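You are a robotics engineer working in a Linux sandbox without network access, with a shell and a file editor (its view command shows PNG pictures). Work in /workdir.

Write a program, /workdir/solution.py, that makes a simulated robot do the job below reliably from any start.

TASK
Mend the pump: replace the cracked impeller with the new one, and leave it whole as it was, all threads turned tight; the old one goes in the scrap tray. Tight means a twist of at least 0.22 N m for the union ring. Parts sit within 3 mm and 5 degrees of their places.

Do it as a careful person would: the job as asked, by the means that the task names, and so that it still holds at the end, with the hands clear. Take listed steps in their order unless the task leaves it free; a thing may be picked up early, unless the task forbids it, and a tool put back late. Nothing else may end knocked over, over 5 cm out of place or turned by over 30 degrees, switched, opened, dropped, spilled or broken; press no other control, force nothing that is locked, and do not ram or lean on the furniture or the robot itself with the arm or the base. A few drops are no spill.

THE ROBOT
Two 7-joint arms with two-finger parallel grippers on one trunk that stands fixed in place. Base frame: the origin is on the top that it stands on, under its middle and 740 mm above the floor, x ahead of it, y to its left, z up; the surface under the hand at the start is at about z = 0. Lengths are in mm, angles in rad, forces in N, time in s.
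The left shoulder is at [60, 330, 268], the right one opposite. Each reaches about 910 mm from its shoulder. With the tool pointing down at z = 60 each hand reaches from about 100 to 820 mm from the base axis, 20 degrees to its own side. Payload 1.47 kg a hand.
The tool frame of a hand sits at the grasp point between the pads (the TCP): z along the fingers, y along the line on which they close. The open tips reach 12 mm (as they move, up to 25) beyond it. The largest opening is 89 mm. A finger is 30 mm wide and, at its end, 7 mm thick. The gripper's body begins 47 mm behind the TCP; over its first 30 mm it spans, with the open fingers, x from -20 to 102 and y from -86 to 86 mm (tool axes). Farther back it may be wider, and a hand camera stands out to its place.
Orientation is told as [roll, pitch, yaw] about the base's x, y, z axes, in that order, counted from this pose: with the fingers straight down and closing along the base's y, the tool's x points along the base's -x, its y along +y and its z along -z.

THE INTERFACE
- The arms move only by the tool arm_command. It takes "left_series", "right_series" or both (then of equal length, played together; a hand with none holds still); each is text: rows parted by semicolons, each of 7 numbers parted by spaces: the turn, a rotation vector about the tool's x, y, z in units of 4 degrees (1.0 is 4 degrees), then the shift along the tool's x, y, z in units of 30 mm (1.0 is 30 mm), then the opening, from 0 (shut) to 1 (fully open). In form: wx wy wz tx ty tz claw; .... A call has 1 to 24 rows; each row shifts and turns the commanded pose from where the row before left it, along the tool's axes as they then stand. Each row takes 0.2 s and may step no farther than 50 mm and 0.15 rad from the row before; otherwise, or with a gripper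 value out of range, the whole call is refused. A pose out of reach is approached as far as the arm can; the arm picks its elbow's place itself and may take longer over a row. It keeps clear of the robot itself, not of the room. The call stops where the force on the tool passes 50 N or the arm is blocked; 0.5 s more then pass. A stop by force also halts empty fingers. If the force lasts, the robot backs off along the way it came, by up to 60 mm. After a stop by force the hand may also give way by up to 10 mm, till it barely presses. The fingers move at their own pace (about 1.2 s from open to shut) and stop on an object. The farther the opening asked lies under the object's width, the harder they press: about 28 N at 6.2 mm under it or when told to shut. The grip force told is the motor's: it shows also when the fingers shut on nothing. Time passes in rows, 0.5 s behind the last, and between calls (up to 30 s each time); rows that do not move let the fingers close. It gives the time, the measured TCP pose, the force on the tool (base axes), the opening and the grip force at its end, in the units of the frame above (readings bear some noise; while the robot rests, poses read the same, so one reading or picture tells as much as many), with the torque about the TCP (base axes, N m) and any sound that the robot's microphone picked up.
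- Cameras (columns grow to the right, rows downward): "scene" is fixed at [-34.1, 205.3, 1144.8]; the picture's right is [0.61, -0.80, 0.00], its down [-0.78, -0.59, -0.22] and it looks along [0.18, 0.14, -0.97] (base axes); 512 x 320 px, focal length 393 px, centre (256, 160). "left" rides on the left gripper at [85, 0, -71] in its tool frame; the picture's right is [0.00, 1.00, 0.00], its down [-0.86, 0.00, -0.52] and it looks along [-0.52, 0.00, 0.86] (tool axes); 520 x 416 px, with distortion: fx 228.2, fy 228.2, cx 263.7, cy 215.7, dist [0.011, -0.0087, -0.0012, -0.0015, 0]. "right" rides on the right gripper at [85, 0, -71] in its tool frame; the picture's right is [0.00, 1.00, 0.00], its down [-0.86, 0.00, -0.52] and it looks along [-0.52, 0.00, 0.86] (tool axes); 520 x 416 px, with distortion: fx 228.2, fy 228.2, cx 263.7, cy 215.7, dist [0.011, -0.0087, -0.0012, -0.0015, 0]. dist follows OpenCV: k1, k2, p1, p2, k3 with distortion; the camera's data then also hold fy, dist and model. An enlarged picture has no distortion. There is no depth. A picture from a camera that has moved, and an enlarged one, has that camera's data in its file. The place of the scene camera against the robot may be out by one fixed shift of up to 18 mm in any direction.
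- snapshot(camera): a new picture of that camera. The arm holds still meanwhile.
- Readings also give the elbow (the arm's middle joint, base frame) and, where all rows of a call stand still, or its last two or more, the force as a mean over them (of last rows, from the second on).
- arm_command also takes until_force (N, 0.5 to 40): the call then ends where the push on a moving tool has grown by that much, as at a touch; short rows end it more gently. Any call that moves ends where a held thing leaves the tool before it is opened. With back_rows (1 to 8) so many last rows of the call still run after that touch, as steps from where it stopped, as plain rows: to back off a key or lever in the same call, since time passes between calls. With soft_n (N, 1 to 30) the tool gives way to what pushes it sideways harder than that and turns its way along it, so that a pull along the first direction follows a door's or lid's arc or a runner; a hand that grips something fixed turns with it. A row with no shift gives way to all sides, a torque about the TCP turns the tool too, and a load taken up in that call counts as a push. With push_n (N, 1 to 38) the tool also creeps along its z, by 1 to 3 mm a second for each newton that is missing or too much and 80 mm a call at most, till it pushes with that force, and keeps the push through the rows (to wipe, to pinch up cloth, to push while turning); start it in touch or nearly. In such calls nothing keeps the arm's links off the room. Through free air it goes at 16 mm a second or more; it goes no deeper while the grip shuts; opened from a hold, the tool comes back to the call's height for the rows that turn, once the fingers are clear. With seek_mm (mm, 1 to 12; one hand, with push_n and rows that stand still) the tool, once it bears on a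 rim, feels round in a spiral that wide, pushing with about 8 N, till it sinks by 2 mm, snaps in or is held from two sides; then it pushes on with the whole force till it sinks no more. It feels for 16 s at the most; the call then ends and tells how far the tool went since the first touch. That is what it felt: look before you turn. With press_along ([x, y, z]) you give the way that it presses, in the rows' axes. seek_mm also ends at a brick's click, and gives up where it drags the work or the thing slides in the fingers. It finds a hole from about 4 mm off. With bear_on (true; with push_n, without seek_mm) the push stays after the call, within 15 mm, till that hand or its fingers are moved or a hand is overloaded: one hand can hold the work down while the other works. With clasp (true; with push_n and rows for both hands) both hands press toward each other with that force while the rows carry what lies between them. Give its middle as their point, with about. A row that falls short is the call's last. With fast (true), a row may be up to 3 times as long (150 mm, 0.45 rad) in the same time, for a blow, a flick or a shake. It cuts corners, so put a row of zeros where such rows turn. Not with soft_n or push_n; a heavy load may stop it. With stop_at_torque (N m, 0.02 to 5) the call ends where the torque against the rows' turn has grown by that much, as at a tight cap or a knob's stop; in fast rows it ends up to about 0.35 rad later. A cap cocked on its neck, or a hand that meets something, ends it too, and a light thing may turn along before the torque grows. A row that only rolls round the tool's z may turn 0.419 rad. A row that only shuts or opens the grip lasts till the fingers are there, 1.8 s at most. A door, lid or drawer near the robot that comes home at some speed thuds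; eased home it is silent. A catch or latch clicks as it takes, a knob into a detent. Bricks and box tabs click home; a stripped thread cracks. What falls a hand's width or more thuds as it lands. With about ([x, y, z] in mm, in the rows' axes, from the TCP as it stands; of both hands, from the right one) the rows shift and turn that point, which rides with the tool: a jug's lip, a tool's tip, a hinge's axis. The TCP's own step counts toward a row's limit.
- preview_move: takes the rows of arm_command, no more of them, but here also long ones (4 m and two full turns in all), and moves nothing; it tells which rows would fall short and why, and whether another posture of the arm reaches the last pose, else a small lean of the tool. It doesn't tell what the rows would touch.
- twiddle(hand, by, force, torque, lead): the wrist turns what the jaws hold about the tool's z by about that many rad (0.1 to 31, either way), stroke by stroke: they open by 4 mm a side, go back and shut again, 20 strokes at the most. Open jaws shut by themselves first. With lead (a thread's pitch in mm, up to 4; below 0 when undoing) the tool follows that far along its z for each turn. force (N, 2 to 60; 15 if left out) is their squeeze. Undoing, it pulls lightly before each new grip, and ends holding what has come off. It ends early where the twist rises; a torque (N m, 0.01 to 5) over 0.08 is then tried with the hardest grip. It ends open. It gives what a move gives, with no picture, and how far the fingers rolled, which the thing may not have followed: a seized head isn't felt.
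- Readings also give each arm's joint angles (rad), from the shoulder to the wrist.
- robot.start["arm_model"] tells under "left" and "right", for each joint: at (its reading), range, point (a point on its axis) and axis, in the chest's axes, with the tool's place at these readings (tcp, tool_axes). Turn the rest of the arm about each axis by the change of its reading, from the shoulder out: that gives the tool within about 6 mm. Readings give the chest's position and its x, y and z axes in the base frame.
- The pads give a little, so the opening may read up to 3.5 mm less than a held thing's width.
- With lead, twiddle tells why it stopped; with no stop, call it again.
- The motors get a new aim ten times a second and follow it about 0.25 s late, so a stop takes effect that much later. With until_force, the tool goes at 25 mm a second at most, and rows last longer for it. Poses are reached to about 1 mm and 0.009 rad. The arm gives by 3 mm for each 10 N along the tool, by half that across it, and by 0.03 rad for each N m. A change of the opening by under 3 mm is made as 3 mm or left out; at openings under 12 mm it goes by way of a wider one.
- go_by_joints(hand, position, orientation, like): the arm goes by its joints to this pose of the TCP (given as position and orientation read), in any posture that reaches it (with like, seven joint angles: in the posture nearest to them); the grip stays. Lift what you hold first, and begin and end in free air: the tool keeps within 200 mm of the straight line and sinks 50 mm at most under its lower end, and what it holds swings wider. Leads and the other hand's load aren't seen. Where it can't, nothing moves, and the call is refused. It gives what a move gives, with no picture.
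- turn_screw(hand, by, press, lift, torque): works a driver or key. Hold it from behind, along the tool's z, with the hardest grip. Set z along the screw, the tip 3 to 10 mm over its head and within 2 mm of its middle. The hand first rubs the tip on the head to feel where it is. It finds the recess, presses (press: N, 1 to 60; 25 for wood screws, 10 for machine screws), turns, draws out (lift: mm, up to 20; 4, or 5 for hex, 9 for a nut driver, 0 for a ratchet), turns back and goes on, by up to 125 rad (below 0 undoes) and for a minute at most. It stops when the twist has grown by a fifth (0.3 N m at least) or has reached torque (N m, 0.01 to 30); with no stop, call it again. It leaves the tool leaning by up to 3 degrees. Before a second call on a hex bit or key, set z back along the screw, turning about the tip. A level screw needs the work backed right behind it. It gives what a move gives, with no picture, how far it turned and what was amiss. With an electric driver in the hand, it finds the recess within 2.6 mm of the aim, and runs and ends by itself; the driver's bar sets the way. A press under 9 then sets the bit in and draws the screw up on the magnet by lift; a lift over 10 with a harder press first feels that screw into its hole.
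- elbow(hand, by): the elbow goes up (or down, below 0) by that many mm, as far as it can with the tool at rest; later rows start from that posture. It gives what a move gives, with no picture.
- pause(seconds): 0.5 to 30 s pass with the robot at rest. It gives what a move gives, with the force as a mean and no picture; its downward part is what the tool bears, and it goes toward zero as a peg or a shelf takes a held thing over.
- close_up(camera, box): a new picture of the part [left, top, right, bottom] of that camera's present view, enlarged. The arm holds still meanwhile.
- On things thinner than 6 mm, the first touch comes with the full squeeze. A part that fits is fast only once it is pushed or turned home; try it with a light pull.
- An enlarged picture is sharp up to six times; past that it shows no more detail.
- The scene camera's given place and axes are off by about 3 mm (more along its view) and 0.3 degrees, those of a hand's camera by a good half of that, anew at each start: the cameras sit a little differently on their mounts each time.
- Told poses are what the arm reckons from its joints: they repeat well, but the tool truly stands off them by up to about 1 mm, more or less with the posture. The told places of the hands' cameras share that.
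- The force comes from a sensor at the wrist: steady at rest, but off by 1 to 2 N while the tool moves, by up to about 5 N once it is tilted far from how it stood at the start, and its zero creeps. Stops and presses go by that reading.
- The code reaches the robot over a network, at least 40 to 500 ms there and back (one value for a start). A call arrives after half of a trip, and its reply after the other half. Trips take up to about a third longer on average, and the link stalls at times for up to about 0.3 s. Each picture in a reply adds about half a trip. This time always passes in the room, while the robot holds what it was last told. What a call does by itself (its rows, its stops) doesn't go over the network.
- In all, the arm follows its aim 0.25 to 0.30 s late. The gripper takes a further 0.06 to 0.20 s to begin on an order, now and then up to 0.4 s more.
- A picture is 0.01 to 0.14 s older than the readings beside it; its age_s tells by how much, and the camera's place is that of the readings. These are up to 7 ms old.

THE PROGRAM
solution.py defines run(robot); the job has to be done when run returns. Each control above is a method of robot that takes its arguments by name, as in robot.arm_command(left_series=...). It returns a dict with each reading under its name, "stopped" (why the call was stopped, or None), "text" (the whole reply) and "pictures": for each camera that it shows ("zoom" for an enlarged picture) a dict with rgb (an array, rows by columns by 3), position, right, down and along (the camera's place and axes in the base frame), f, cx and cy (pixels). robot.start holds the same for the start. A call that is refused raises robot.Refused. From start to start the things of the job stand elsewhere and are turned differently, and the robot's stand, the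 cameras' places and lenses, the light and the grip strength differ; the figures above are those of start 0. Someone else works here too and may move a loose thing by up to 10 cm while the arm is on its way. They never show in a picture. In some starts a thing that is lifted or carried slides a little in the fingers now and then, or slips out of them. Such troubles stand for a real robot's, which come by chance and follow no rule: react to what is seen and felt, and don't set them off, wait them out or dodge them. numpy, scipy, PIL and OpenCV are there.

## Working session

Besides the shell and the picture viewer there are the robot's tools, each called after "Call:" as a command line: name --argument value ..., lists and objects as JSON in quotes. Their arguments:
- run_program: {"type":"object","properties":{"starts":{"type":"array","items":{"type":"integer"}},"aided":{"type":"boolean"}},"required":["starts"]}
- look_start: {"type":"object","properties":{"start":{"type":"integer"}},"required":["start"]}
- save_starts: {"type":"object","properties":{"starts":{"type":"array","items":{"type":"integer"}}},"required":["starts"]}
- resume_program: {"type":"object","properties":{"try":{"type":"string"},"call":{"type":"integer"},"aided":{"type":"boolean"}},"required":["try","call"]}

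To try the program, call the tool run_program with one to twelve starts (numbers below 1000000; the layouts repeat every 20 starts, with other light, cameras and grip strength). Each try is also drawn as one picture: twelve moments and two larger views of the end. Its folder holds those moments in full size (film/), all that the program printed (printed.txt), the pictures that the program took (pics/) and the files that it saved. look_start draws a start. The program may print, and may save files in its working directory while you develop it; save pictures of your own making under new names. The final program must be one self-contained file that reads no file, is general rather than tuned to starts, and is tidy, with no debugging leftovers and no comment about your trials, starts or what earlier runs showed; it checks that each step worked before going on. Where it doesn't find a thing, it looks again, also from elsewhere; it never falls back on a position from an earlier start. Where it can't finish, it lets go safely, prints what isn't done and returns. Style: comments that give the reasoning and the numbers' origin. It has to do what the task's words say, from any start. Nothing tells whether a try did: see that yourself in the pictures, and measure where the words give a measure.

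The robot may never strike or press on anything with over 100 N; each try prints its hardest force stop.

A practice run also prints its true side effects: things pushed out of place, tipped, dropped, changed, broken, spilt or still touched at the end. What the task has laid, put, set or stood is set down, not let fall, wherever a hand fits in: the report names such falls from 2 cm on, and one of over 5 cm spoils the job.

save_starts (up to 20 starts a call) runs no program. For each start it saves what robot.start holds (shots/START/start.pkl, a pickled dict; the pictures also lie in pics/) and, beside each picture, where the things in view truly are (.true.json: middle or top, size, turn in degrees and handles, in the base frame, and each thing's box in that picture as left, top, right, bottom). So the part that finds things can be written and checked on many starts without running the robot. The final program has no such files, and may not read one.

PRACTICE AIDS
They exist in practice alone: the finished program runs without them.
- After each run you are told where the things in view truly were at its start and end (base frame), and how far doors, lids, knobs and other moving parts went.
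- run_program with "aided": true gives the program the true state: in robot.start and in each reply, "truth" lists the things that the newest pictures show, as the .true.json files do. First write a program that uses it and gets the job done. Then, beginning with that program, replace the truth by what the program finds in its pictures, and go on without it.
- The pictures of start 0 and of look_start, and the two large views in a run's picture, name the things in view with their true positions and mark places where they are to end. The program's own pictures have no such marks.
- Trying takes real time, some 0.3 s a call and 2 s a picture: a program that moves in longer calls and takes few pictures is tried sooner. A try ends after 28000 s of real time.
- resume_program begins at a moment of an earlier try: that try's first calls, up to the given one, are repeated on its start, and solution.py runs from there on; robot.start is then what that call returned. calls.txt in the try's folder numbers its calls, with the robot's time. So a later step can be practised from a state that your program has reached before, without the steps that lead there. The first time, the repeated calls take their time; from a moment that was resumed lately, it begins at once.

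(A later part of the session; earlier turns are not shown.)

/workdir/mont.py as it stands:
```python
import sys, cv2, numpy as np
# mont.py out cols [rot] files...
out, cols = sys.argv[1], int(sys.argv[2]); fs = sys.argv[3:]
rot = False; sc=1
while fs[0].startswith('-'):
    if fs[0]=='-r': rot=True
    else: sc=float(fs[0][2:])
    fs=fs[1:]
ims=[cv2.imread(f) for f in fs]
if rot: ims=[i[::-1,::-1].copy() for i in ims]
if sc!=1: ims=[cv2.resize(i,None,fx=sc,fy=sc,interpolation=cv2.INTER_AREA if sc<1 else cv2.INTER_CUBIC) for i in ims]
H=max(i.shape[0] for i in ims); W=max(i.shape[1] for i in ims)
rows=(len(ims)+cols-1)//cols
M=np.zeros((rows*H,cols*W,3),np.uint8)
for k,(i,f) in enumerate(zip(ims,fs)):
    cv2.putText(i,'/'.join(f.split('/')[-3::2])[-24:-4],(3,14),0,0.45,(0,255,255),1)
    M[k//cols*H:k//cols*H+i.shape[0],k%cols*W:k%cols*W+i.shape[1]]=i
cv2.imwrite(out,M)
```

```bash
cd /workdir && cat src/p7_job.py
```

```text
# ------------------------------------------------------------------ the job

PITCH = 2.5                 # of the ring's thread, which holds for three turns
TURNS = 3
TIGHT = 0.22                # N m, as the task asks
STROKE = np.pi / 2          # one stroke of the wrist on the ring
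STROKE_LEAD = PITCH * STROKE / (2 * np.pi)
LOOK = 80                   # parts are measured from this far above the height at which they are taken
APPROACH = 45               # so far the hand goes along its fingers to a part that does not stand free
TRAY_FLOOR = 4
HOUSING_TOP = 111
# Board, and motor with housing; then the circles on which the board's corners and the outlet lie.
# Those are mostly air, so a hand may feel its way into them if nothing else will do.
MAYBE = 1 / 6
PUMP_SHAPE = [(50, 12, 1), (31, 126, 1), (80, 14, MAYBE), (58, 100, MAYBE)]


class Mender:
    def __init__(self, robot):
        self.arms = Arms(robot)
        self.arms.things = self.things
        self.ring, self.cover, self.old, self.new = self.parts = new_parts()
        self.pump = self.tray = None
        self.hand = self.posture = None     # the hand that works on the pump, and its arm's posture there
        self.in_vain = []                   # place and direction of each grip that has failed since the last good one

    def things(self):
        things = [(p.place, p.radius, p.height, 1) if p.standing else (p.place, p.radius + 12, min(p.height, 2 * p.radius), 1)
                  for p in self.parts if p.place is not None]
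        if self.pump is not None:
            things += [(self.pump, *size) for size in PUMP_SHAPE]
            if self.cover.place is None and self.cover not in self.arms.held.values():
                things.append((self.pump, 12, self.cover.seat + self.cover.height, 1))
            things += [(p.place, p.radius, HOUSING_TOP + p.height, 1) for p in self.parts     # these may be up on the pump
                       if p.place is not None and apart(p.place, self.pump) < 35]
        return things + ([] if self.tray is None else [(self.tray, 80, 24, MAYBE)])

    # ---- finding things

    def survey(self):
        """Look round from where the hands stand, and from elsewhere until pump and tray are found."""
        arms = self.arms
        shots = arms.panorama('left') + arms.panorama('right') + [arms.shot('scene')]
        for camera in arms.tint:
            arms.tint[camera] = tint_of([arms.view(*shot) for shot in shots if shot[0] == camera])
        views = [arms.view(*shot) for shot in shots]
        elsewhere = self.viewpoints((300, 0))
        while True:
            arms.room = room = Room(views)
            self.pump, self.tray = next(iter(room.pumps()), None), room.tray(views)
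            feet = [(chain.shoulder, 70) for chain in arms.chain.values()] + [((0, 0), 60)]
            room.map_obstacles(self.pump, feet + [(xy, 88) for xy in (self.pump, self.tray) if xy is not None])
            if self.pump is not None and self.tray is not None:
                break
            more = next(elsewhere, None)
            if more is None:
                raise Trouble('the pump or the scrap tray is nowhere to be seen')
            views = views + more
        self.new.place = next(iter(room.sightings(self.new, views, self.taken(self.new))), None)
        note('survey', self.pump, self.tray, self.new.place)  #D
        self.choose_hand()

    def hover(self, xy, height):
        """Bring an empty hand to a height over a place, or else beside it. Gives that hand, or None."""
        arms = self.arms
        hands = sorted((hand for hand in HANDS if not arms.held[hand]),
                       key=lambda hand: abs(apart(arms.chain[hand].shoulder, xy) - 400) - 200 * (hand == self.hand))
        for aside, hand in itertools.product([0, *40 * circle(6), *80 * circle(6)], hands):
            if arms.reach(hand, xy + aside, height, OPENING):
                arms.jaws(hand, OPENING)
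                return hand

    def viewpoints(self, around):
        """Panoramas from high over the bench: first over one place, then over others, ever farther from it."""
        arms = self.arms
        grid = PLAN[10::50, 10::50][arms.room.margin[10::50, 10::50] > 40][:, :2]
        for xy in [np.array(around, float)] + sorted(grid, key=lambda xy: apart(xy, around))[1:12]:
            hand = self.hover(xy, 330)
            if hand:
                yield [arms.view(*shot) for shot in arms.panorama(hand)] + [arms.look('scene')]

    def taken(self, part):
        """Patches in which something other than this part has been seen."""
        others = [(p.place, p.radius + 8) for p in self.parts if p is not part and p.place is not None]
        return others + [(self.pump, 84 if part.colour == 'brass' else 50)]

    def leads(self, part):
        """Points at which a loose part may be, from ever wider looks round the place where it was. Colour
        alone does not tell it from the pump, so the pump is looked at closely in any case."""
        last, part.place, tried = self.pump if part.place is None else part.place, None, []
        if apart(last, self.pump) < 20:
            yield at(self.pump, 125)
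        for count, views in enumerate(self.viewpoints(last)):
            for view in views:
                self.hide_others(view, part)
            dump('views', (views, self.taken(part) + tried, part.name, TRUTH.get(NAMES.get(part.name, part.name))))  #D
            for xy in self.arms.room.sightings(part, views, self.taken(part) + tried, last)[:2]:
                yield at(xy, 20)
                tried.append((xy, 15))
            if count == 0 and apart(last, self.pump) < 200:
                yield at(self.pump, 125)
                for way in circle(4) @ rz(0.4)[:2, :2]:
                    yield at(self.pump + 50 * way, 30)

    def hide_others(self, view, part):
        """Leave out the loose parts that have the same colour as this one."""
        view.hide([(*p.place, p.height / 2 if p.standing else p.radius, p.radius + (6 if p.standing else 13))
                   for p in self.parts if p is not part and p.place is not None and p.colour == part.colour])

    def borne(self, part, foot, axis):
        """Whether there is something to bear a part in this pose: the pump, its board, the tray or the bench."""
        middle, lowest = foot + axis * part.height / 2, part.lowest(foot, axis)
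        out = min(apart(middle, self.pump), apart(middle, self.tray))
        return 70 < lowest < 135 if apart(middle, self.pump) < 35 else -6 < lowest < (24 if out < 90 else 6)

    def inspect(self, part, point):
        """The pose of the part if close pictures from several sides show it near a point, or None."""
        arms = self.arms
        for _ in range(2):
            hand = self.hover(point[:2], CARRY)
            if not hand:
                return None
            views = [arms.zoom(hand, point, 70) for _ in arms.quarter_turns(hand)]
            for view in views:
                view.hide([(*self.pump, z, 30) for z in (30, 60, 90) if point[2] < HOUSING_TOP])
                self.hide_others(view, part)
            foot, axis, match = part.locate(views, point, 0 if point[2] < HOUSING_TOP else part.seat, self.borne)
            middle, lowest = foot + axis * part.height / 2, part.lowest(foot, axis)
            note('locate', part.name, point, foot, axis, 'low', lowest, 'ov', match, off(part, middle[:2]), [keep(v, 'l', part, foot, axis) for v in views][0])  #D
            if match < 0.4 or not self.borne(part, foot, axis):
                return None
            if apart(middle, point) < 40:
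                break
            point = middle
        if match < part.likely + 0.1 * arms.room.covered[cell(middle)]:     # the leaflet has drawings of the parts
            return None
        if lowest < 8:      # heights are less sure than that it rests on the bench
            foot[2] -= lowest - TRAY_FLOOR * (apart(middle, self.tray) < 45)
        part.place = middle[:2]
        return foot, axis

    def find(self, part):
        """The pose of a part that is not known to stand at its place."""
        for point in self.leads(part):
            pose = self.inspect(part, point)
            if pose:
                return pose
        raise Trouble(f'the {part.name} is nowhere to be found')

    def measure(self, hand, part, xy, foot=0):
        """The place of an upright part near xy, from a close picture taken straight over it; or None."""
        arms = self.arms
        for spread in (30, 6, 6):
            arms.move(hand, at(xy, foot + part.grip + LOOK))
            view = arms.zoom(hand, at(xy, foot + part.height / 2), part.radius + spread + 8)
            self.hide_others(view, part)
            if foot and part is self.ring:      # the cover's barb hides some of it
                view.shown &= ~ndimage.binary_dilation(view.colour('brass'), iterations=2)
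            guesses = xy + np.mgrid[-spread:spread + 1:6, -spread:spread + 1:6].reshape(2, -1).T
            seen, _, overlap = part.fit([view], lambda numbers: (at(numbers, foot), UP), [guesses])
            seen = seen[:2]
            note('measure', part.name, seen, round(overlap, 2), 'off', off(part, seen), keep(view, 'm', part, at(seen, foot)))  #D
            if overlap < 0.5:
                return None
            if apart(seen, xy) < 4 or apart(seen, xy) > 25:
                break
            xy = seen
        return seen

    # ---- taking and putting down

    def grasp(self, hand, part):
        """Shut the jaws, and open them again unless they stop at the part's width."""
        if abs(self.arms.jaws(hand, part.squeeze) - part.width) < PAD_GIVE:
            return True
        note('bad grasp', part.name, self.arms.read(hand, 'grip_width'))  #D
        self.arms.jaws(hand, part.opening)
        return False

    def let_go(self, hand, **how):
        arms = self.arms
        part, arms.held[hand] = arms.held[hand], None
        arms.jaws(hand, arms.read(hand, 'grip_width') + part.play)
        arms.rise(hand, **how)

    def lift(self, hand, part, by):
        self.arms.held[hand], part.place, self.in_vain = part, None, []
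        self.arms.shift(hand, by, step=12)

    def pick_up(self, hand, part):
        """Take a part that stands on the bench. False if it does not stand at its place, or cannot be reached there."""
        arms = self.arms
        arms.jaws(hand, part.opening)
        # In the posture in which it was set down, or else near that at the pump: the arm swings round while it is empty.
        like = self.posture if part.posture is None else part.posture
        if not arms.reach(hand, part.place, part.grip, part.opening, like=like if hand == self.hand else None):
            self.in_vain.append((at(part.place, part.grip), -UP))
            return False
        seen = self.measure(hand, part, part.place)
        if seen is None or apart(seen, part.place) > 20:
            part.place, part.standing = part.place if seen is None else seen, seen is not None
            return False
        arms.settle(hand, at(seen, part.height + 29))
        arms.sink(hand, part.grip, step=4, until_force=5)
        if arms.place(hand)[2] > part.grip + 2 or not self.grasp(hand, part):
            note('pick failed', arms.place(hand))  #D
            part.standing = False
            return False
        self.lift(hand, part, LOW * UP)
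        return True

    def stand_up(self, part, foot, axis):
        """Take a part that lies, sits on something or stands in a tight corner, and put it on free bench
        as upright as the hand can turn it. False if no hand finds room to try."""
        arms, floor, plans = self.arms, part.lowest(foot, axis), []
        floor = max(floor, HOUSING_TOP) if floor > 60 and not part.hole else floor
        for (worth, place, axes, width, put), hand in itertools.product(part.grips(foot, axis, floor), HANDS):
            before = place - APPROACH * axes[:, 2]
            way = dict(xy=before[:2], low=before[2], opening=width + part.play, onward=place - before,
                       touching=part.place, tools=[axes])
            for slack, _ in arms.options(hand, **way)[:1]:
                tried = sum(np.linalg.norm(place - p) < 12 and abs(axes[:, 2] - z).max() < 0.3 for p, z in self.in_vain)
                rank = worth + 0.08 * min(slack, 8) + 0.1 * (hand == self.hand) - tried
                plans.append((rank, hand, way, (place, axes, width, put)))
        for rank, hand, way, grip in sorted(plans, key=lambda plan: -plan[0])[:60]:
            note('stand up', part.name, len(plans), rank, hand, grip[0], 'z', grip[1][:, 2], 'w', grip[2], 'tilt, left, lean', np.degrees([math.acos(axis[2]), *grip[3][:2]]), grip[3][2])  #D
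            if self.line_up(hand, way, *grip[:2]):
                self.pluck(hand, part, part.lowest(foot, axis), *grip)
                return True
        return False

    def line_up(self, hand, way, place, axes):
        """Bring a hand over the start of its way to a grip. False if it cannot get there, or could not go on."""
        arms = self.arms
        arms.jaws(hand, way['opening'])
        # As long as the other hand is the nearer one, it may be all that bars the grip.
        if apart(arms.place(hand), place) < apart(arms.place(other(hand)), place) and arms.barred(hand, place, axes):
            return False
        return arms.reach(hand, **way) and not arms.barred(hand, place, axes)

    def pluck(self, hand, part, floor, place, axes, width, put):
        """Feel the way in to a grip along the fingers, and put aside what they catch."""
        arms, before, (tilt, lean, rest) = self.arms, place - APPROACH * axes[:, 2], put
        if not arms.move(hand, before, axes, until_force=6):
            arms.settle(hand, before, axes)
            arms.move(hand, place, axes, step=4, until_force=5)
        note('approach', arms.place(hand) - place, arms.read(hand, 'wrist_force'))  #D
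        caught = arms.jaws(hand, part.squeeze) if np.linalg.norm(arms.place(hand) - place) < 4 else 0
        note('caught', caught)  #D
        if not part.width - PAD_GIVE < caught < max(width, 2 * part.radius) + PAD_GIVE:
            self.in_vain.append((place, axes[:, 2]))
            arms.jaws(hand, width + part.play)
            arms.move(hand, at(before, max(before[2], arms.place(hand)[2])), axes)
            return
        as_planned = abs(caught - width) < PAD_GIVE
        if not as_planned:      # held by another piece of it: it goes, as it lies, to where it is seen better
            lean, rest = math.atan2(axes[2, 0], -axes[2, 2]), place[2] - floor
        upward = arms.chain[hand].follow(arms.joints(hand), max(0, CARRY - place[2]) * UP, steps=8)
        overhung = arms.slack(hand, upward, caught, part.place).min() < -LEEWAY
        note('overhung', overhung)  #D
        self.lift(hand, part, before - place + 8 * UP if overhung else LOW * UP)
        self.put_aside(hand, {hand, self.hand}, rest, lean)
        part.standing = as_planned and tilt < 0.1
< truncated lines 266-338 >
...ening, tools=down(YAWS, lean))):
                # Something may have been put there since the survey.
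                if (self.ground_is(hand, xy, 50, lambda view: view.bare(0.2, 180))
                        and self.set_down(hand, xy, rest, down(yaw_of(arms.axes(hand)), lean))):
                    return True
        raise Trouble(f'there is no free place for the {part.name}')

    def park(self):
        return self.put_aside(self.hand, [self.hand])

    def tray_spot(self, hand):
        """A place in the tray that this hand reaches, as near the middle as will do; or None."""
        def worth(xy):
            options = self.arms.options(hand, xy, TRAY_FLOOR + self.old.grip, self.old.opening, touching=self.tray)
            return min(options[0][0], 25) - 0.1 * apart(xy, self.tray) if options else -np.inf
        # 25 mm along and 8 mm across keep the impeller 15 mm from the rim.
        spots = [self.tray[:2] + (rz(self.tray[2]) @ [25 * along, 8 * across, 0])[:2]
                 for along, across in [(0, 0), *itertools.product((-1, 1), repeat=2)]]
        worths = [worth(spots[0])]
        worths += [worth(xy) for xy in spots[1:] if worths[0] < 22]
        return spots[np.argmax(worths)] if max(worths) > -np.inf else None

    def scrap(self):
        """Stand the cracked impeller, which the pump's hand holds, in the tray."""
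        arms, hand, old = self.arms, self.hand, self.old
        if self.tray_spot(hand) is None:
            self.put_aside(hand, HANDS)
            hand = other(hand)
            self.fetch(hand, old)
        spot = self.tray_spot(hand)
        if spot is not None:
            arms.visit(hand, spot, TRAY_FLOOR + old.grip, old.opening, touching=self.tray)
            red = self.ground_is(hand, spot, 24, lambda view: view.colour('red') | (view.light > 160))     # or glaring
            if red and self.set_down(hand, spot, TRAY_FLOOR + old.grip):
                return True
        # The tray has been moved: free the hand and look for it.
        self.put_aside(hand, {hand, self.hand})
        self.tray = next((tray for tray in map(arms.room.tray, self.viewpoints(self.tray[:2])) if tray is not None), None)
        if self.tray is None:
            raise Trouble('the scrap tray is nowhere to be seen')
        return False

    # ---- at the pump

    def choose_hand(self):
        """The hand with the most room at the pump; each thing that it cannot reach costs a handing over."""
        def worth(hand):
            options = self.arms.options(hand, self.pump, self.ring.seat + self.ring.grip, self.ring.opening, STROKE)
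            misses = sum([self.tray_spot(hand) is None, self.new.place is not None
                          and not self.arms.options(hand, self.new.place, self.new.grip, self.new.opening)])
            return min(options[0][0], 14) + 0.01 * options[0][0] - 8 * misses if options else -np.inf
        self.hand = max(HANDS, key=worth)

    def over_pump(self):
        """Every visit uses the same posture, so that the arm's own errors repeat."""
        self.posture = self.arms.visit(self.hand, self.pump, self.ring.seat + self.ring.grip, self.ring.opening,
                                       roll=STROKE, like=self.posture)

    def feel(self, part):
        """The TCP's height when the fingertips touch the top of a part on the pump."""
        arms, hand = self.arms, self.hand
        opening, tips = (38, 24) if part.hole else (0, 25)      # on the ring they stand beside the cover's cone
        top = part.seat + part.height + tips
        arms.rise(hand, top + 21)
        arms.jaws(hand, opening)
        arms.settle(hand, at(self.pump, top + 18))
        arms.sink(hand, top - 6, step=1.5, until_force=3)
        height = arms.place(hand)[2]
        note('feel', part.name, height, height - top)  #D
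        arms.shift(hand, 5 * UP)
        return height

    def on_ring(self, yaw, turns):
        """Take a new grip on the ring, which is this many turns undone."""
        arms, hand, ring = self.arms, self.hand, self.ring
        place = at(self.pump, ring.seat + ring.grip + PITCH * np.clip(turns, 0, TURNS))
        arms.jaws(hand, ring.opening)
        if arms.place(hand)[2] > place[2] + 8 and arms.sink(hand, place[2], step=4, until_force=8):
            raise Trouble('something is in the way of the fingers at the union ring')
        arms.shift(hand, (place - arms.aim[hand][0]) * UP, wrap(yaw_of(arms.aim[hand][1]) - yaw) * UP, spin=0.3)
        if np.linalg.norm(place - arms.aim[hand][0]) > 0.4 or arms.aim[hand][1][2, 2] > -math.cos(0.008):
            arms.move(hand, place)
        if not self.grasp(hand, ring):
            raise Trouble('the union ring is not between the fingers')
        self.centre(turns)

    def centre(self, turns):
        """The jaws centre the tool on the ring along their line, and that corrects the pump's place."""
        if turns < TURNS - 1:
            line = self.arms.axes(self.hand)[:2, 1]
            self.pump = self.pump + line * (line @ (self.arms.place(self.hand)[:2] - self.pump))

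    def unscrew(self, turns=0.0):
        """Undo the ring until it comes away in the hand."""
        arms, hand = self.arms, self.hand
        yaw = yaw_of(arms.chain[hand].tool(self.posture)[1])
        while turns < 2 * TURNS:
            self.on_ring(yaw, turns)
            arms.shift(hand, STROKE_LEAD * UP, -STROKE * UP, spin=0.14 if turns == 0 else 0.25)
            turns += STROKE / (2 * np.pi)
            self.centre(turns)
            note('undo', turns, self.pump, arms.place(hand), arms.read(hand, 'wrist_force'), arms.read(hand, 'wrist_torque'))  #D
            # A light pull tells whether the thread has let go: if not, the arm gives way by under 10 mm.
            if turns > TURNS and not arms.shift(hand, 16 * UP, step=2, until_force=7):
                arms.held[hand] = self.ring
                return
        raise Trouble('the union ring does not come off')

    def take_off_ring(self):
        arms, hand, ring = self.arms, self.hand, self.ring
        self.over_pump()
        seen = self.measure(hand, ring, self.pump, ring.seat)
        if seen is None:
            raise Trouble('the union ring is not on the pump')
        self.pump, axes = seen, arms.axes(hand)
        self.over_pump()
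        ring.top = self.feel(ring)
        self.unscrew()
        arms.bias[hand] = axes.T @ at(seen - self.pump, 0)
        note('bias', arms.bias[hand], 'pump off', off(self.cover, self.pump))  #D

    def take_out(self, part):
        """Lift the cover off the pump, or pull the impeller off its spindle."""
        arms, hand = self.arms, self.hand
        self.over_pump()
        part.top = self.feel(part)
        height = part.top - part.height + part.handles[0][0] + 1.5      # so the fingertips clear the housing's rim
        for _ in range(3):
            arms.jaws(hand, part.opening)
            arms.settle(hand, at(self.pump, part.top + 5))
            arms.sink(hand, height, step=4, until_force=6)
            if arms.place(hand)[2] < height + 3 and self.grasp(hand, part):
                # The arm gives way by up to 28 mm before a tight impeller begins to move.
                arms.held[hand] = part
                arms.shift(hand, 46 * UP, step=2)
                note('pull', arms.place(hand), arms.read(hand, 'wrist_force'))  #D
                return
            arms.rise(hand)
        raise Trouble(f'the {part.name} cannot be gripped')

    def lower_in(self, part, rest, allowed):
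        """Lower the held part down the pump's axis until it bears, no more than allowed above the height
        rest. If it does not get there, it sits askew in the fingers, and is put aside for a new grip."""
        arms, hand = self.arms, self.hand
        self.over_pump()
        arms.look(hand)  #D
        note('in hand', true_in_hand(arms, hand))  #D
        if not arms.move(hand, at(self.pump, 135 + part.grip), until_force=5):
            arms.settle(hand, at(self.pump, 130 + part.grip))
            arms.sink(hand, rest + part.grip - 6, step=2, until_force=4)
        note('lower', part.name, arms.place(hand) - at(self.pump, rest + part.grip), arms.read(hand, 'wrist_force'))  #D
        if arms.place(hand)[2] > rest + part.grip + allowed:
            arms.shift(hand, push_n=9, seek_mm=3)
            note('sought', part.name, arms.place(hand) - at(self.pump, rest + part.grip), arms.read(hand, 'wrist_force'))  #D
        if arms.place(hand)[2] > rest + part.grip + allowed:
            self.park()
            return False
        return True

    def sits(self, part, top):
        """Whether a part that has been put on the pump is as low as it belongs; if not, it is loose again."""
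        high = self.feel(part) - top
        note('sits', part.name, high)  #D
        part.place, part.standing = None if abs(high) < 1.5 else self.pump, False
        return abs(high) < 1.5

    def push_home(self):
        """Push down the pump's axis with just over the 35 N that a push fit may take. Under that load the
        arm bends aside, which would tilt the part and jam it; so each step steers back to the axis."""
        arms, hand = self.arms, self.hand
        forces = []  #D
        for _ in range(20):
            if arms.shift(hand, at(self.pump - arms.place(hand)[:2], -3), rows=2) or arms.read(hand, 'wrist_force')[2] > 36:
                break
            forces.append(round(arms.read(hand, 'wrist_force')[2]))  #D
        note('pushed', forces, arms.place(hand) - at(self.pump, self.new.seat + self.new.grip), arms.read(hand, 'wrist_force'))  #D
        arms.move(hand, at(self.pump, arms.place(hand)[2]))     # this takes the load off

    def fit_impeller(self):
        """The rotor meets its push fit 14 mm above its seat."""
        arms, hand, new = self.arms, self.hand, self.new
        if not self.lower_in(new, new.seat, 18):
            return False
        self.push_home()
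        # The stem may still lean along the pads. Jaws that shut on it crosswise draw it upright.
        arms.held[hand] = None
        arms.jaws(hand, new.opening)
        arms.settle(hand, at(self.pump, arms.place(hand)[2] + 3), down(yaw_of(arms.axes(hand)) + STROKE))
        if self.grasp(hand, new):
            arms.jaws(hand, new.opening)
        peek(self, new)  #D
        if self.sits(new, self.old.top):
            return True
        # It slides in the pads at about 25 N. If the fit is tighter than that, the fingertips press on its top.
        self.push_home()
        return self.sits(new, self.old.top)

    def fit_cover(self):
        """Its spigot has 1 mm of play in the housing; on the rim it stands 3 to 4 mm too high."""
        if not self.lower_in(self.cover, self.cover.seat, 2):
            return False
        self.let_go(self.hand, height=self.cover.top + 21)
        return self.sits(self.cover, self.cover.top)

    def tighten(self, yaw, turns):
        """Turn on in small steps until the ring has twice borne double the twist that is asked for. The
        wrist may tremble against it, so a twist counts either way: a loose ring would yield to both."""
        arms, hand, borne = self.arms, self.hand, 0
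        self.on_ring(yaw, turns)
        for _ in range(10):
            arms.shift(hand, turn=0.04 * UP, spin=0.02)
            note('over', np.degrees(wrap(yaw - yaw_of(arms.axes(hand)))), arms.read(hand, 'wrist_torque')[2])  #D
            borne += abs(arms.read(hand, 'wrist_torque')[2]) > 2 * TIGHT
            if borne == 2:
                return True
        return False

    def fit_ring(self):
        arms, hand, ring = self.arms, self.hand, self.ring
        if not self.lower_in(ring, ring.seat + PITCH * TURNS, 3):
            return False
        yaw = yaw_of(arms.axes(hand)) + STROKE
        arms.held[hand], turns, tight = None, TURNS, False
        while turns > -2 and not tight:
            self.on_ring(yaw, turns)
            stop = arms.shift(hand, -STROKE_LEAD * UP, STROKE * UP, spin=0.2 if turns > 0.6 else 0.1, stop_at_torque=0.15)
            turns -= max(0.05, wrap(yaw - yaw_of(arms.axes(hand))) / (2 * np.pi))
            note('screw', turns, arms.place(hand), arms.read(hand, 'wrist_force'), arms.read(hand, 'wrist_torque'), bool(stop))  #D
            tight = stop and self.tighten(yaw, turns)
        arms.jaws(hand, ring.opening)
        if self.sits(ring, ring.top) and tight:
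            return True
        ring.place = None
        self.unscrew(max(turns, 0))
        self.park()
        return False

    def transfer(self, part, put, take=None):
        """Get a part into the pump's hand and put it away, until that has worked."""
        for attempt in range(10):
            try:
                if take and attempt == 0:
                    take()
                else:
                    self.fetch(self.hand, part)
                checkpoint(self, 'held_' + part.name[:3])  #D
                if put():
                    return
            except Lost:
                note('LOST', part.name, part.place)  #D
                print(f'The {part.name} has slipped out of the fingers.')
        raise Trouble(f'the {part.name} cannot be brought to its place')

    def steps(self):
        return [('find the pump and the scrap tray', self.survey),
                ('take the union ring off', lambda: self.transfer(self.ring, self.park, self.take_off_ring)),
                ('take the cover off', lambda: self.transfer(self.cover, self.park, lambda: self.take_out(self.cover))),
                ('scrap the cracked impeller', lambda: self.transfer(self.old, self.scrap, lambda: self.take_out(self.old))),
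                ('fit the new impeller', lambda: self.transfer(self.new, self.fit_impeller)),
                ('put the cover on', lambda: self.transfer(self.cover, self.fit_cover)),
                ('screw the union ring tight', lambda: self.transfer(self.ring, self.fit_ring))]

    def withdraw(self, hand):
        """Leave a hand empty, open and above everything. What it still holds goes on free bench, or
        else straight down until it bears."""
        arms = self.arms
        with contextlib.suppress(Trouble, Lost):
            if arms.held[hand]:
                self.put_aside(hand, [hand])
        with contextlib.suppress(Lost):
            if arms.held[hand]:
                arms.sink(hand, 20, step=4, until_force=4)
        arms.held[hand] = None
        arms.jaws(hand, arms.read(hand, 'grip_width') + 15)
        arms.rise(hand, CARRY + 30, until_force=15)


def run(robot):
    mender = Mender(robot)
    steps = mender.steps()
    try:
        while steps:
            steps[0][1]()
            steps.pop(0)
        print('The pump is mended and the cracked impeller is in the scrap tray.')
    except Exception as error:      # whatever it is, the hands have to let go safely
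        print(f'Stopped: {error}. Not done:', '; '.join(name for name, _ in steps))
    finally:
        for hand in HANDS:
            mender.withdraw(hand)
        finish(mender)  #D
```

```bash
cd /workdir && python mont.py /tmp/m1.png 4 -s0.6 runs/050_start117/pics/{169_left,181_zoom,183_zoom,194_left,221_zoom,271_zoom,300_zoom,205_scene}.png; for s in 110 111 115 116 118 119; do ls runs/050_start$s/film | tail -1; done; python mont.py /tmp/m2.png 3 -s0.8 $(for s in 110 111 115 116 118 119; do ls runs/050_start$s/film/11_*; done); grep -n "cover" src/p6*.py src/p5*.py | head -20; ls
```

```text
11_538s.png
11_492s.png
11_641s.png
11_464s.png
11_526s.png
11_515s.png
src/p5_parts.py:58:        """What each pixel adds to the worth of a silhouette that covers it."""
src/p5_parts.py:175:        cover = (np.minimum(FINGER_HALF + 2 - abs(local[..., 0]), self.tips - local[..., 2]) / 6).clip(0, 1)
src/p5_parts.py:183:            worth = cover.mean(1)
src/p5_parts.py:185:            worth = cover.min(1) - 0.002 * abs(local[..., 2].max(1) - 15)      # jaws this wide end 21 mm past the TCP
src/p5_parts.py:227:    cover = [[(18, 0), (18, 5)], [(23.5, 5), (23.5, 8.5)], [(15.5, 8), (11, 24)], [(7.4, 24), (7.4, 50), (6, 54)]]
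src/p5_parts.py:229:    # The usual handles keep the fingertips 2 to 3 mm above the bench, the cover's cone and the impeller's vanes.
src/p5_parts.py:232:            Part('cover', 'brass', cover, [(28, 50, 14.7), (5, 8.5, 47)], 106, (51, 111)),
build.py
data
ed.py
final_v2.py
kin0.py
kin1.py
lg.py
lib0.py
mont.py
off.py
pics
runs
shots
solution.py
src
src_bak1
src_bak2
src_bak3
src_bak4
src_bak5
src_bak6
start0
stats.py
stats2.py
summ.py
t_ast.py
t_ast2.py
t_ast3.py
t_cov.py
t_edge.py
t_fam.py
t_fit.py
t_fit2.py
t_grip.py
t_kin.py
t_loc.py
t_map.py
t_match.py
t_plan.py
t_prof.py
t_room.py
t_sight.py
t_tidy.py
v_sv.py
```

View /tmp/m1.png

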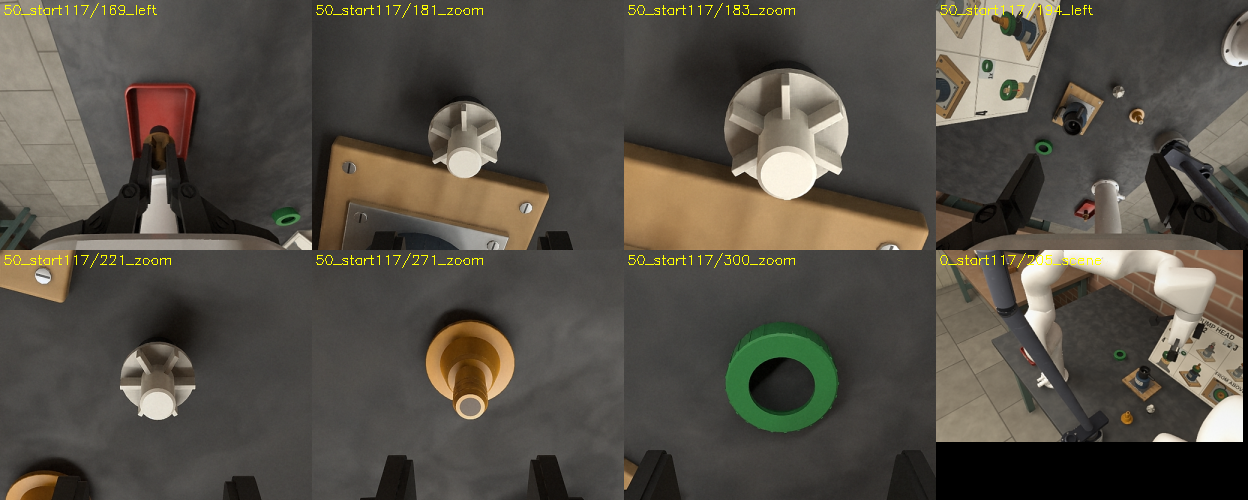

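View /tmp/m2.png

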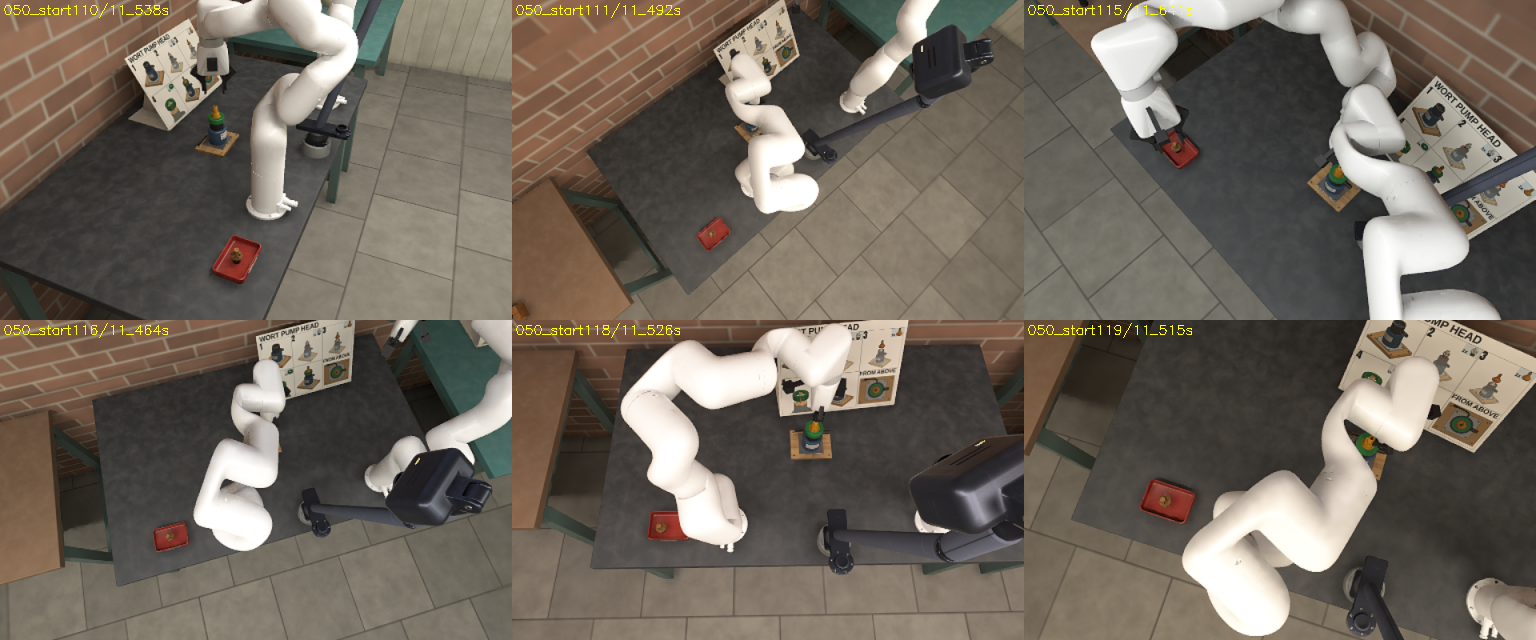

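Call:
run_program --starts '[120,121,122,123,124,125,126,127,128,129]' --aided false

```text
start 120: the program ran to its end; ended at 493 s after 309 calls; force stops 0; side effects: none; picture: runs/051_start120/film.png
truly, at the start (base frame, mm): new impeller middle [235.0, 33.0, 24.0], turned -63.0 degrees; pump cover middle [340.0, 150.0, 133.0], turned -90.0 degrees; union ring middle [340.0, 150.0, 111.0], turned -90.0 degrees; scrap top [55.0, 610.0, 4.0], turned -91.0 degrees; leaflet middle [601.0, 59.0, 133.0], turned -108.0 degrees
truly, at the end (base frame, mm): pump cover middle [339.0, 150.0, 133.0], turned -90.0 degrees; union ring middle [340.0, 150.0, 111.0], turned -90.0 degrees; cracked impeller middle [57.0, 611.0, 28.0], turned -6.0 degrees; scrap top [55.0, 610.0, 4.0], turned -91.0 degrees; leaflet middle [601.0, 59.0, 133.0], turned -108.0 degrees
The pump is mended and the cracked impeller is in the scrap tray.

start 121: the program ran to its end; ended at 1147 s after 626 calls; force stops 0; side effects: none; picture: runs/051_start121/film.png
truly, at the start (base frame, mm): new impeller middle [105.0, 12.0, 24.0], turned 66.0 degrees; pump cover middle [113.0, -99.0, 133.0], turned 135.0 degrees; union ring middle [113.0, -99.0, 111.0], turned 135.0 degrees; scrap top [640.0, -222.0, 4.0], turned 134.0 degrees
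truly, at the end (base frame, mm): new impeller middle [105.0, 12.0, 24.0], turned 66.0 degrees; pump cover middle [205.0, 66.0, 27.0], turned 121.0 degrees; union ring middle [300.0, -69.0, 9.0], turned -148.0 degrees; cracked impeller middle [639.0, -224.0, 28.0], turned 45.0 degrees; scrap top [640.0, -222.0, 4.0], turned 134.0 degrees; leaflet middle [-155.0, -116.0, 133.0], turned 120.0 degrees
Stopped: the new impeller is nowhere to be found. Not done: fit the new impeller; put the cover on; screw the union ring tight

start 122: the program ran to its end; ended at 535 s after 347 calls; force stops 0; side effects: none; picture: runs/051_start122/film.png
truly, at the start (base frame, mm): new impeller middle [163.0, 258.0, 24.0], turned -104.0 degrees; pump cover middle [110.0, 150.0, 133.0], turned 90.0 degrees; union ring middle [110.0, 150.0, 111.0], turned 90.0 degrees; scrap top [395.0, -310.0, 4.0], turned 89.0 degrees
truly, at the end (base frame, mm): new impeller middle [110.0, 150.0, 102.0], turned -12.0 degrees; pump cover middle [110.0, 150.0, 133.0], turned 89.0 degrees; union ring middle [110.0, 150.0, 111.0], turned 90.0 degrees; cracked impeller middle [393.0, -310.0, 28.0], turned 18.0 degrees; scrap top [395.0, -310.0, 4.0], turned 89.0 degrees; leaflet middle [-146.0, 346.0, 133.0], turned 101.0 degrees
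The pump is mended and the cracked impeller is in the scrap tray.

start 123: the program ran to its end; ended at 754 s after 436 calls; force stops 0; side effects: none; picture: runs/051_start123/film.png
truly, at the start (base frame, mm): new impeller middle [394.0, -24.0, 24.0], turned 93.0 degrees; pump cover middle [340.0, 100.0, 133.0], turned -90.0 degrees; union ring middle [340.0, 100.0, 111.0], turned -90.0 degrees; scrap top [55.0, 560.0, 4.0], turned -91.0 degrees
truly, at the end (base frame, mm): new impeller middle [340.0, 100.0, 102.0], turned -6.0 degrees; pump cover middle [340.0, 100.0, 133.0], turned -90.0 degrees; union ring middle [340.0, 100.0, 111.0], turned -97.0 degrees; cracked impeller middle [55.0, 560.0, 28.0], turned -43.0 degrees; scrap top [55.0, 560.0, 4.0], turned -91.0 degrees; leaflet middle [630.0, -79.0, 133.0], turned -86.0 degrees
The cracked impeller has slipped out of the fingers.
The cracked impeller has slipped out of the fingers.
The new impeller has slipped out of the fingers.
The pump is mended and the cracked impeller is in the scrap tray.

start 124: the program ran to its end; ended at 591 s after 358 calls; force stops 0; side effects: none; picture: runs/051_start124/film.png
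truly, at the start (base frame, mm): new impeller middle [172.0, 267.0, 24.0], turned 60.0 degrees; pump cover middle [260.0, 300.0, 133.0], turned 90.0 degrees; union ring middle [260.0, 300.0, 111.0], turned 90.0 degrees; scrap top [545.0, -160.0, 4.0], turned 89.0 degrees; scrap tray middle [545.0, -160.0, 12.0], turned 89.0 degrees
truly, at the end (base frame, mm): new impeller middle [260.0, 300.0, 102.0], turned -166.0 degrees; pump cover middle [260.0, 300.0, 133.0], turned 90.0 degrees; union ring middle [260.0, 300.0, 111.0], turned 89.0 degrees; cracked impeller middle [546.0, -163.0, 28.0], turned 12.0 degrees; scrap top [545.0, -160.0, 4.0], turned 89.0 degrees; leaflet middle [60.0, 633.0, 133.0], turned 88.0 degrees
The pump is mended and the cracked impeller is in the scrap tray.

start 125: the program ran to its end; ended at 553 s after 325 calls; force stops 0; side effects: none; picture: runs/051_start125/film.png
truly, at the start (base frame, mm): new impeller middle [363.0, -20.0, 24.0], turned 130.0 degrees; pump cover middle [340.0, 100.0, 133.0], turned -90.0 degrees; union ring middle [340.0, 100.0, 111.0], turned -90.0 degrees; scrap top [55.0, 560.0, 4.0], turned -91.0 degrees
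truly, at the end (base frame, mm): pump cover middle [340.0, 100.0, 133.0], turned -99.0 degrees; union ring middle [340.0, 100.0, 111.0], turned -83.0 degrees; cracked impeller middle [52.0, 566.0, 28.0], turned -2.0 degrees; scrap top [55.0, 560.0, 4.0], turned -91.0 degrees; leaflet middle [558.0, -187.0, 133.0], turned -90.0 degrees
The pump is mended and the cracked impeller is in the scrap tray.

start 126: the program ran to its end; ended at 557 s after 355 calls; force stops 0; side effects: none; picture: runs/051_start126/film.png
truly, at the start (base frame, mm): pump cover middle [113.0, -99.0, 133.0], turned 135.0 degrees; union ring middle [113.0, -99.0, 111.0], turned 135.0 degrees; scrap top [640.0, -222.0, 4.0], turned 134.0 degrees; scrap tray middle [640.0, -222.0, 12.0], turned 134.0 degrees
truly, at the end (base frame, mm): new impeller middle [113.0, -99.0, 102.0], turned -10.0 degrees; pump cover middle [113.0, -99.0, 133.0], turned 135.0 degrees; union ring middle [113.0, -99.0, 111.0], turned 131.0 degrees; cracked impeller middle [642.0, -225.0, 28.0], turned 106.0 degrees; scrap top [640.0, -222.0, 4.0], turned 134.0 degrees; leaflet middle [-261.0, -65.0, 133.0], turned 123.0 degrees
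The pump is mended and the cracked impeller is in the scrap tray.

start 127: the program ran to its end; ended at 527 s after 318 calls; force stops 0; side effects: none; picture: runs/051_start127/film.png
truly, at the start (base frame, mm): new impeller middle [140.0, -76.0, 24.0], turned -44.0 degrees; pump cover middle [290.0, 50.0, 133.0], turned -90.0 degrees; union ring middle [290.0, 50.0, 111.0], turned -90.0 degrees; scrap top [5.0, 510.0, 4.0], turned -91.0 degrees; leaflet middle [535.0, -128.0, 133.0], turned -105.0 degrees
truly, at the end (base frame, mm): pump cover middle [290.0, 51.0, 133.0], turned -91.0 degrees; union ring middle [290.0, 50.0, 111.0], turned -84.0 degrees; cracked impeller middle [3.0, 533.0, 28.0], turned 15.0 degrees; scrap top [5.0, 510.0, 4.0], turned -91.0 degrees; leaflet middle [535.0, -128.0, 133.0], turned -105.0 degrees
The pump is mended and the cracked impeller is in the scrap tray.

start 128: the program ran to its end; ended at 532 s after 354 calls; force stops 0; side effects: none; picture: runs/051_start128/film.png
truly, at the start (base frame, mm): new impeller middle [138.0, 224.0, 24.0], turned -130.0 degrees; pump cover middle [10.0, 150.0, 133.0], turned 90.0 degrees; union ring middle [10.0, 150.0, 111.0], turned 90.0 degrees; scrap top [295.0, -310.0, 4.0], turned 89.0 degrees
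truly, at the end (base frame, mm): pump cover middle [10.0, 151.0, 133.0], turned 90.0 degrees; union ring middle [10.0, 150.0, 111.0], turned 87.0 degrees; leaflet middle [-223.0, 332.0, 133.0], turned 108.0 degrees
The pump is mended and the cracked impeller is in the scrap tray.

start 129: the program ran to its end; ended at 468 s after 309 calls; force stops 0; side effects: none; picture: runs/051_start129/film.png
truly, at the start (base frame, mm): new impeller middle [235.0, -154.0, 24.0], turned -92.0 degrees; pump cover middle [290.0, 50.0, 133.0], turned -90.0 degrees; union ring middle [290.0, 50.0, 111.0], turned -90.0 degrees; scrap top [5.0, 510.0, 4.0], turned -91.0 degrees; leaflet middle [473.0, -163.0, 133.0], turned -96.0 degrees
truly, at the end (base frame, mm): pump cover middle [290.0, 50.0, 133.0], turned -105.0 degrees; union ring middle [290.0, 50.0, 111.0], turned -91.0 degrees; cracked impeller middle [-3.0, 542.0, 28.0], turned 43.0 degrees; scrap top [5.0, 510.0, 4.0], turned -91.0 degrees; leaflet middle [473.0, -163.0, 133.0], turned -96.0 degrees
The pump is mended and the cracked impeller is in the scrap tray.
```

```bash
cd /workdir && ls runs/051_start121/pics/*.png | xargs -n1 basename | tr '\n' ' ' | cut -c1-2500; echo; sed -n 262,342p src/p7_job.py
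```

```text
000_left.png 000_right.png 000_scene.png 001_left.png 003_left.png 006_left.png 008_left.png 009_right.png 012_right.png 014_right.png 017_right.png 018_scene.png 027_zoom.png 029_zoom.png 116_right.png 148_right.png 183_right.png 199_right.png 202_right.png 204_right.png 206_right.png 207_scene.png 217_zoom.png 219_zoom.png 221_zoom.png 223_zoom.png 228_zoom.png 230_zoom.png 232_zoom.png 234_zoom.png 242_right.png 244_right.png 247_right.png 250_right.png 251_scene.png 256_zoom.png 258_zoom.png 260_zoom.png 263_zoom.png 271_zoom.png 273_zoom.png 276_zoom.png 278_zoom.png 287_zoom.png 291_left.png 293_left.png 295_left.png 297_left.png 298_scene.png 302_zoom.png 304_zoom.png 306_zoom.png 308_zoom.png 312_zoom.png 315_zoom.png 317_zoom.png 319_zoom.png 323_left.png 325_left.png 327_left.png 329_left.png 331_scene.png 334_zoom.png 336_zoom.png 338_zoom.png 340_zoom.png 347_zoom.png 349_zoom.png 351_zoom.png 353_zoom.png 358_right.png 360_right.png 362_right.png 364_right.png 365_scene.png 384_zoom.png 387_zoom.png 389_zoom.png 391_zoom.png 396_zoom.png 398_zoom.png 400_zoom.png 402_zoom.png 408_right.png 409_scene.png 431_zoom.png 433_zoom.png 437_zoom.png 439_zoom.png 445_zoom.png 471_zoom.png 473_zoom.png 475_zoom.png 477_zoom.png 484_right.png 486_right.png 489_right.png 491_right.png 492_scene.png 499_zoom.png 501_zoom.png 504_zoom.png 507_zoom.png 509_zoom.png 511_zoom.png 513_zoom.png 517_left.png 519_left.png 521_left.png 523_left.png 524_scene.png 527_zoom.png 529_zoom.png 532_zoom.png 534_zoom.png 539_zoom.png 543_zoom.png 547_right.png 549_right.png 550_scene.png 558_zoom.png 560_zoom.png 562_zoom.png 564_zoom.png 571_zoom.png 573_zoom.png 580_right.png 582_right.png 585_right.png 587_right.png 588_scene.png 592_zoom.png 594_zoom.png 598_zoom.png 600_zoom.png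 602_zoom.png 604_zoom.png 611_right.png 613_right.png 616_right.png 619_right.png 620_scene.png 625_zoom.png 627_zoom.png 635_zoom.png 642_right.png 644_right.png 647_right.png 651_right.png 652_scene.png 658_zoom.png 668_zoom.png 670_zoom.png 673_zoom.png 677_zoom.png 

        note('overhung', overhung)  #D
        self.lift(hand, part, before - place + 8 * UP if overhung else LOW * UP)
        self.put_aside(hand, {hand, self.hand}, rest, lean)
        part.standing = as_planned and tilt < 0.1

    def fetch(self, hand, part):
        """Get a loose part into a hand. If it is out of reach, the other hand passes it on."""
        arms = self.arms

        def takers():
            tried = any(apart(place, part.place) < 12 for place, _ in self.in_vain)
            return [h for h in (hand, other(hand)) if not tried and arms.options(h, part.place, part.grip, part.opening)]
        for _ in range(12):
            if part.place is not None and part.standing and takers():
                taker = takers()[0]
                if self.pick_up(taker, part):
                    if taker == hand:
                        return
                    self.put_aside(taker, HANDS)
            else:
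                foot, axis = self.find(part)
                part.standing = axis[2] > math.cos(0.2) and part.lowest(foot, axis) < 2 and bool(takers())
                if not (part.standing or self.stand_up(part, foot, axis) or self.clear_round(part)):
                    raise Trouble(f'the {part.name} lies where no hand can take it')
        raise Trouble(f'the {part.name} cannot be picked up')

    def clear_round(self, part):
        """Move the part that stands nearest to one that the hands cannot get at. False if none is near."""
        neighbours = [p for p in self.parts if p.standing and p.place is not None
                      and apart(p.place, part.place) < 130 and apart(p.place, self.tray) > 45]
        if neighbours:
            self.transfer(min(neighbours, key=lambda p: apart(p.place, part.place)), self.park)
        return bool(neighbours)

    def set_down(self, hand, xy, rest, axes=None):
        """Lower the held part until it stands, with the TCP at about the height rest, and let go.
        False if it meets something well before."""
        arms = self.arms
        part = arms.held[hand]
        arms.move(hand, at(xy, arms.aim[hand][0][2]), axes, step=20)
        slide = part.height - part.handles[0][0]        # so far it may have slid down in the fingers
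        if arms.sink(hand, rest + slide + 2, step=5, until_force=5):
            arms.rise(hand, rest + LOW)
            return False
        arms.sink(hand, rest - 9, step=1.5, until_force=2.5)
        note('set down', part.name, arms.place(hand) - at(xy, rest), arms.read(hand, 'wrist_force'))  #D
        part.place, part.standing = arms.place(hand)[:2], True
        part.posture = arms.joints(hand) if hand == self.hand and arms.axes(hand)[2, 2] < -0.99 else None
        self.let_go(hand)
        return True

    def ground_is(self, hand, xy, radius, test):
        """Whether what the hand's camera shows of the ground round xy passes a test."""
        view = self.arms.look(hand)
        good, shown = view.sample(test(view), PLAN[near(xy, radius)])
        note('ground', xy, (good & shown).sum(), shown.sum(), len(shown), 'true', true_in_hand(self.arms, hand))  #D
        return (good & shown).sum() >= 0.88 * shown.sum()

    def space(self, part):
        """For each cell of the bench, how far it is from anything but this part."""
        room, things = self.arms.room, [thing[:2] for thing in self.things() if thing[0] is not part.place]
        return ndimage.distance_transform_edt(room.bare & (room.margin > 30) & ~patches(things)) * CELL

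    def put_aside(self, hand, takers, rest=None, lean=0.0):
        """Stand the held part on bare bench near the pump, where all of takers reach it with ease."""
        arms = self.arms
        part = arms.held[hand]
        rest, space = part.grip if rest is None else rest, self.space(part)
        score = space.clip(0, 110) - 0.25 * np.linalg.norm(PLAN[..., :2] - self.pump, axis=-1) - 1000 * (space < 55)
        for taker in takers:    # an arm works best 330 to 560 mm from its column
            score -= (abs(np.linalg.norm(PLAN[..., :2] - arms.chain[taker].shoulder[:2], axis=-1) - 445) - 115).clip(0)
        for _ in range(16):
            xy = PLAN.reshape(-1, 3)[score.argmax(), :2] * 1.0
            score[near(xy, 60)] = -np.inf
            if (all(any(slack > 10 for slack, _ in arms.options(h, xy, part.grip, part.opening)) for h in takers)
                    and any(slack > 0 for slack, _ in arms.options(hand, xy, rest, part.opening, tools=down(YAWS, lean)))
                    and arms.reach(hand, xy, rest, part.opening, tools=down(YAWS, lean))):
                # Something may have been put there since the survey.
                if (self.ground_is(hand, xy, 50, lambda view: view.bare(0.2, 180))
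                        and self.set_down(hand, xy, rest, down(yaw_of(arms.axes(hand)), lean))):
                    return True
```

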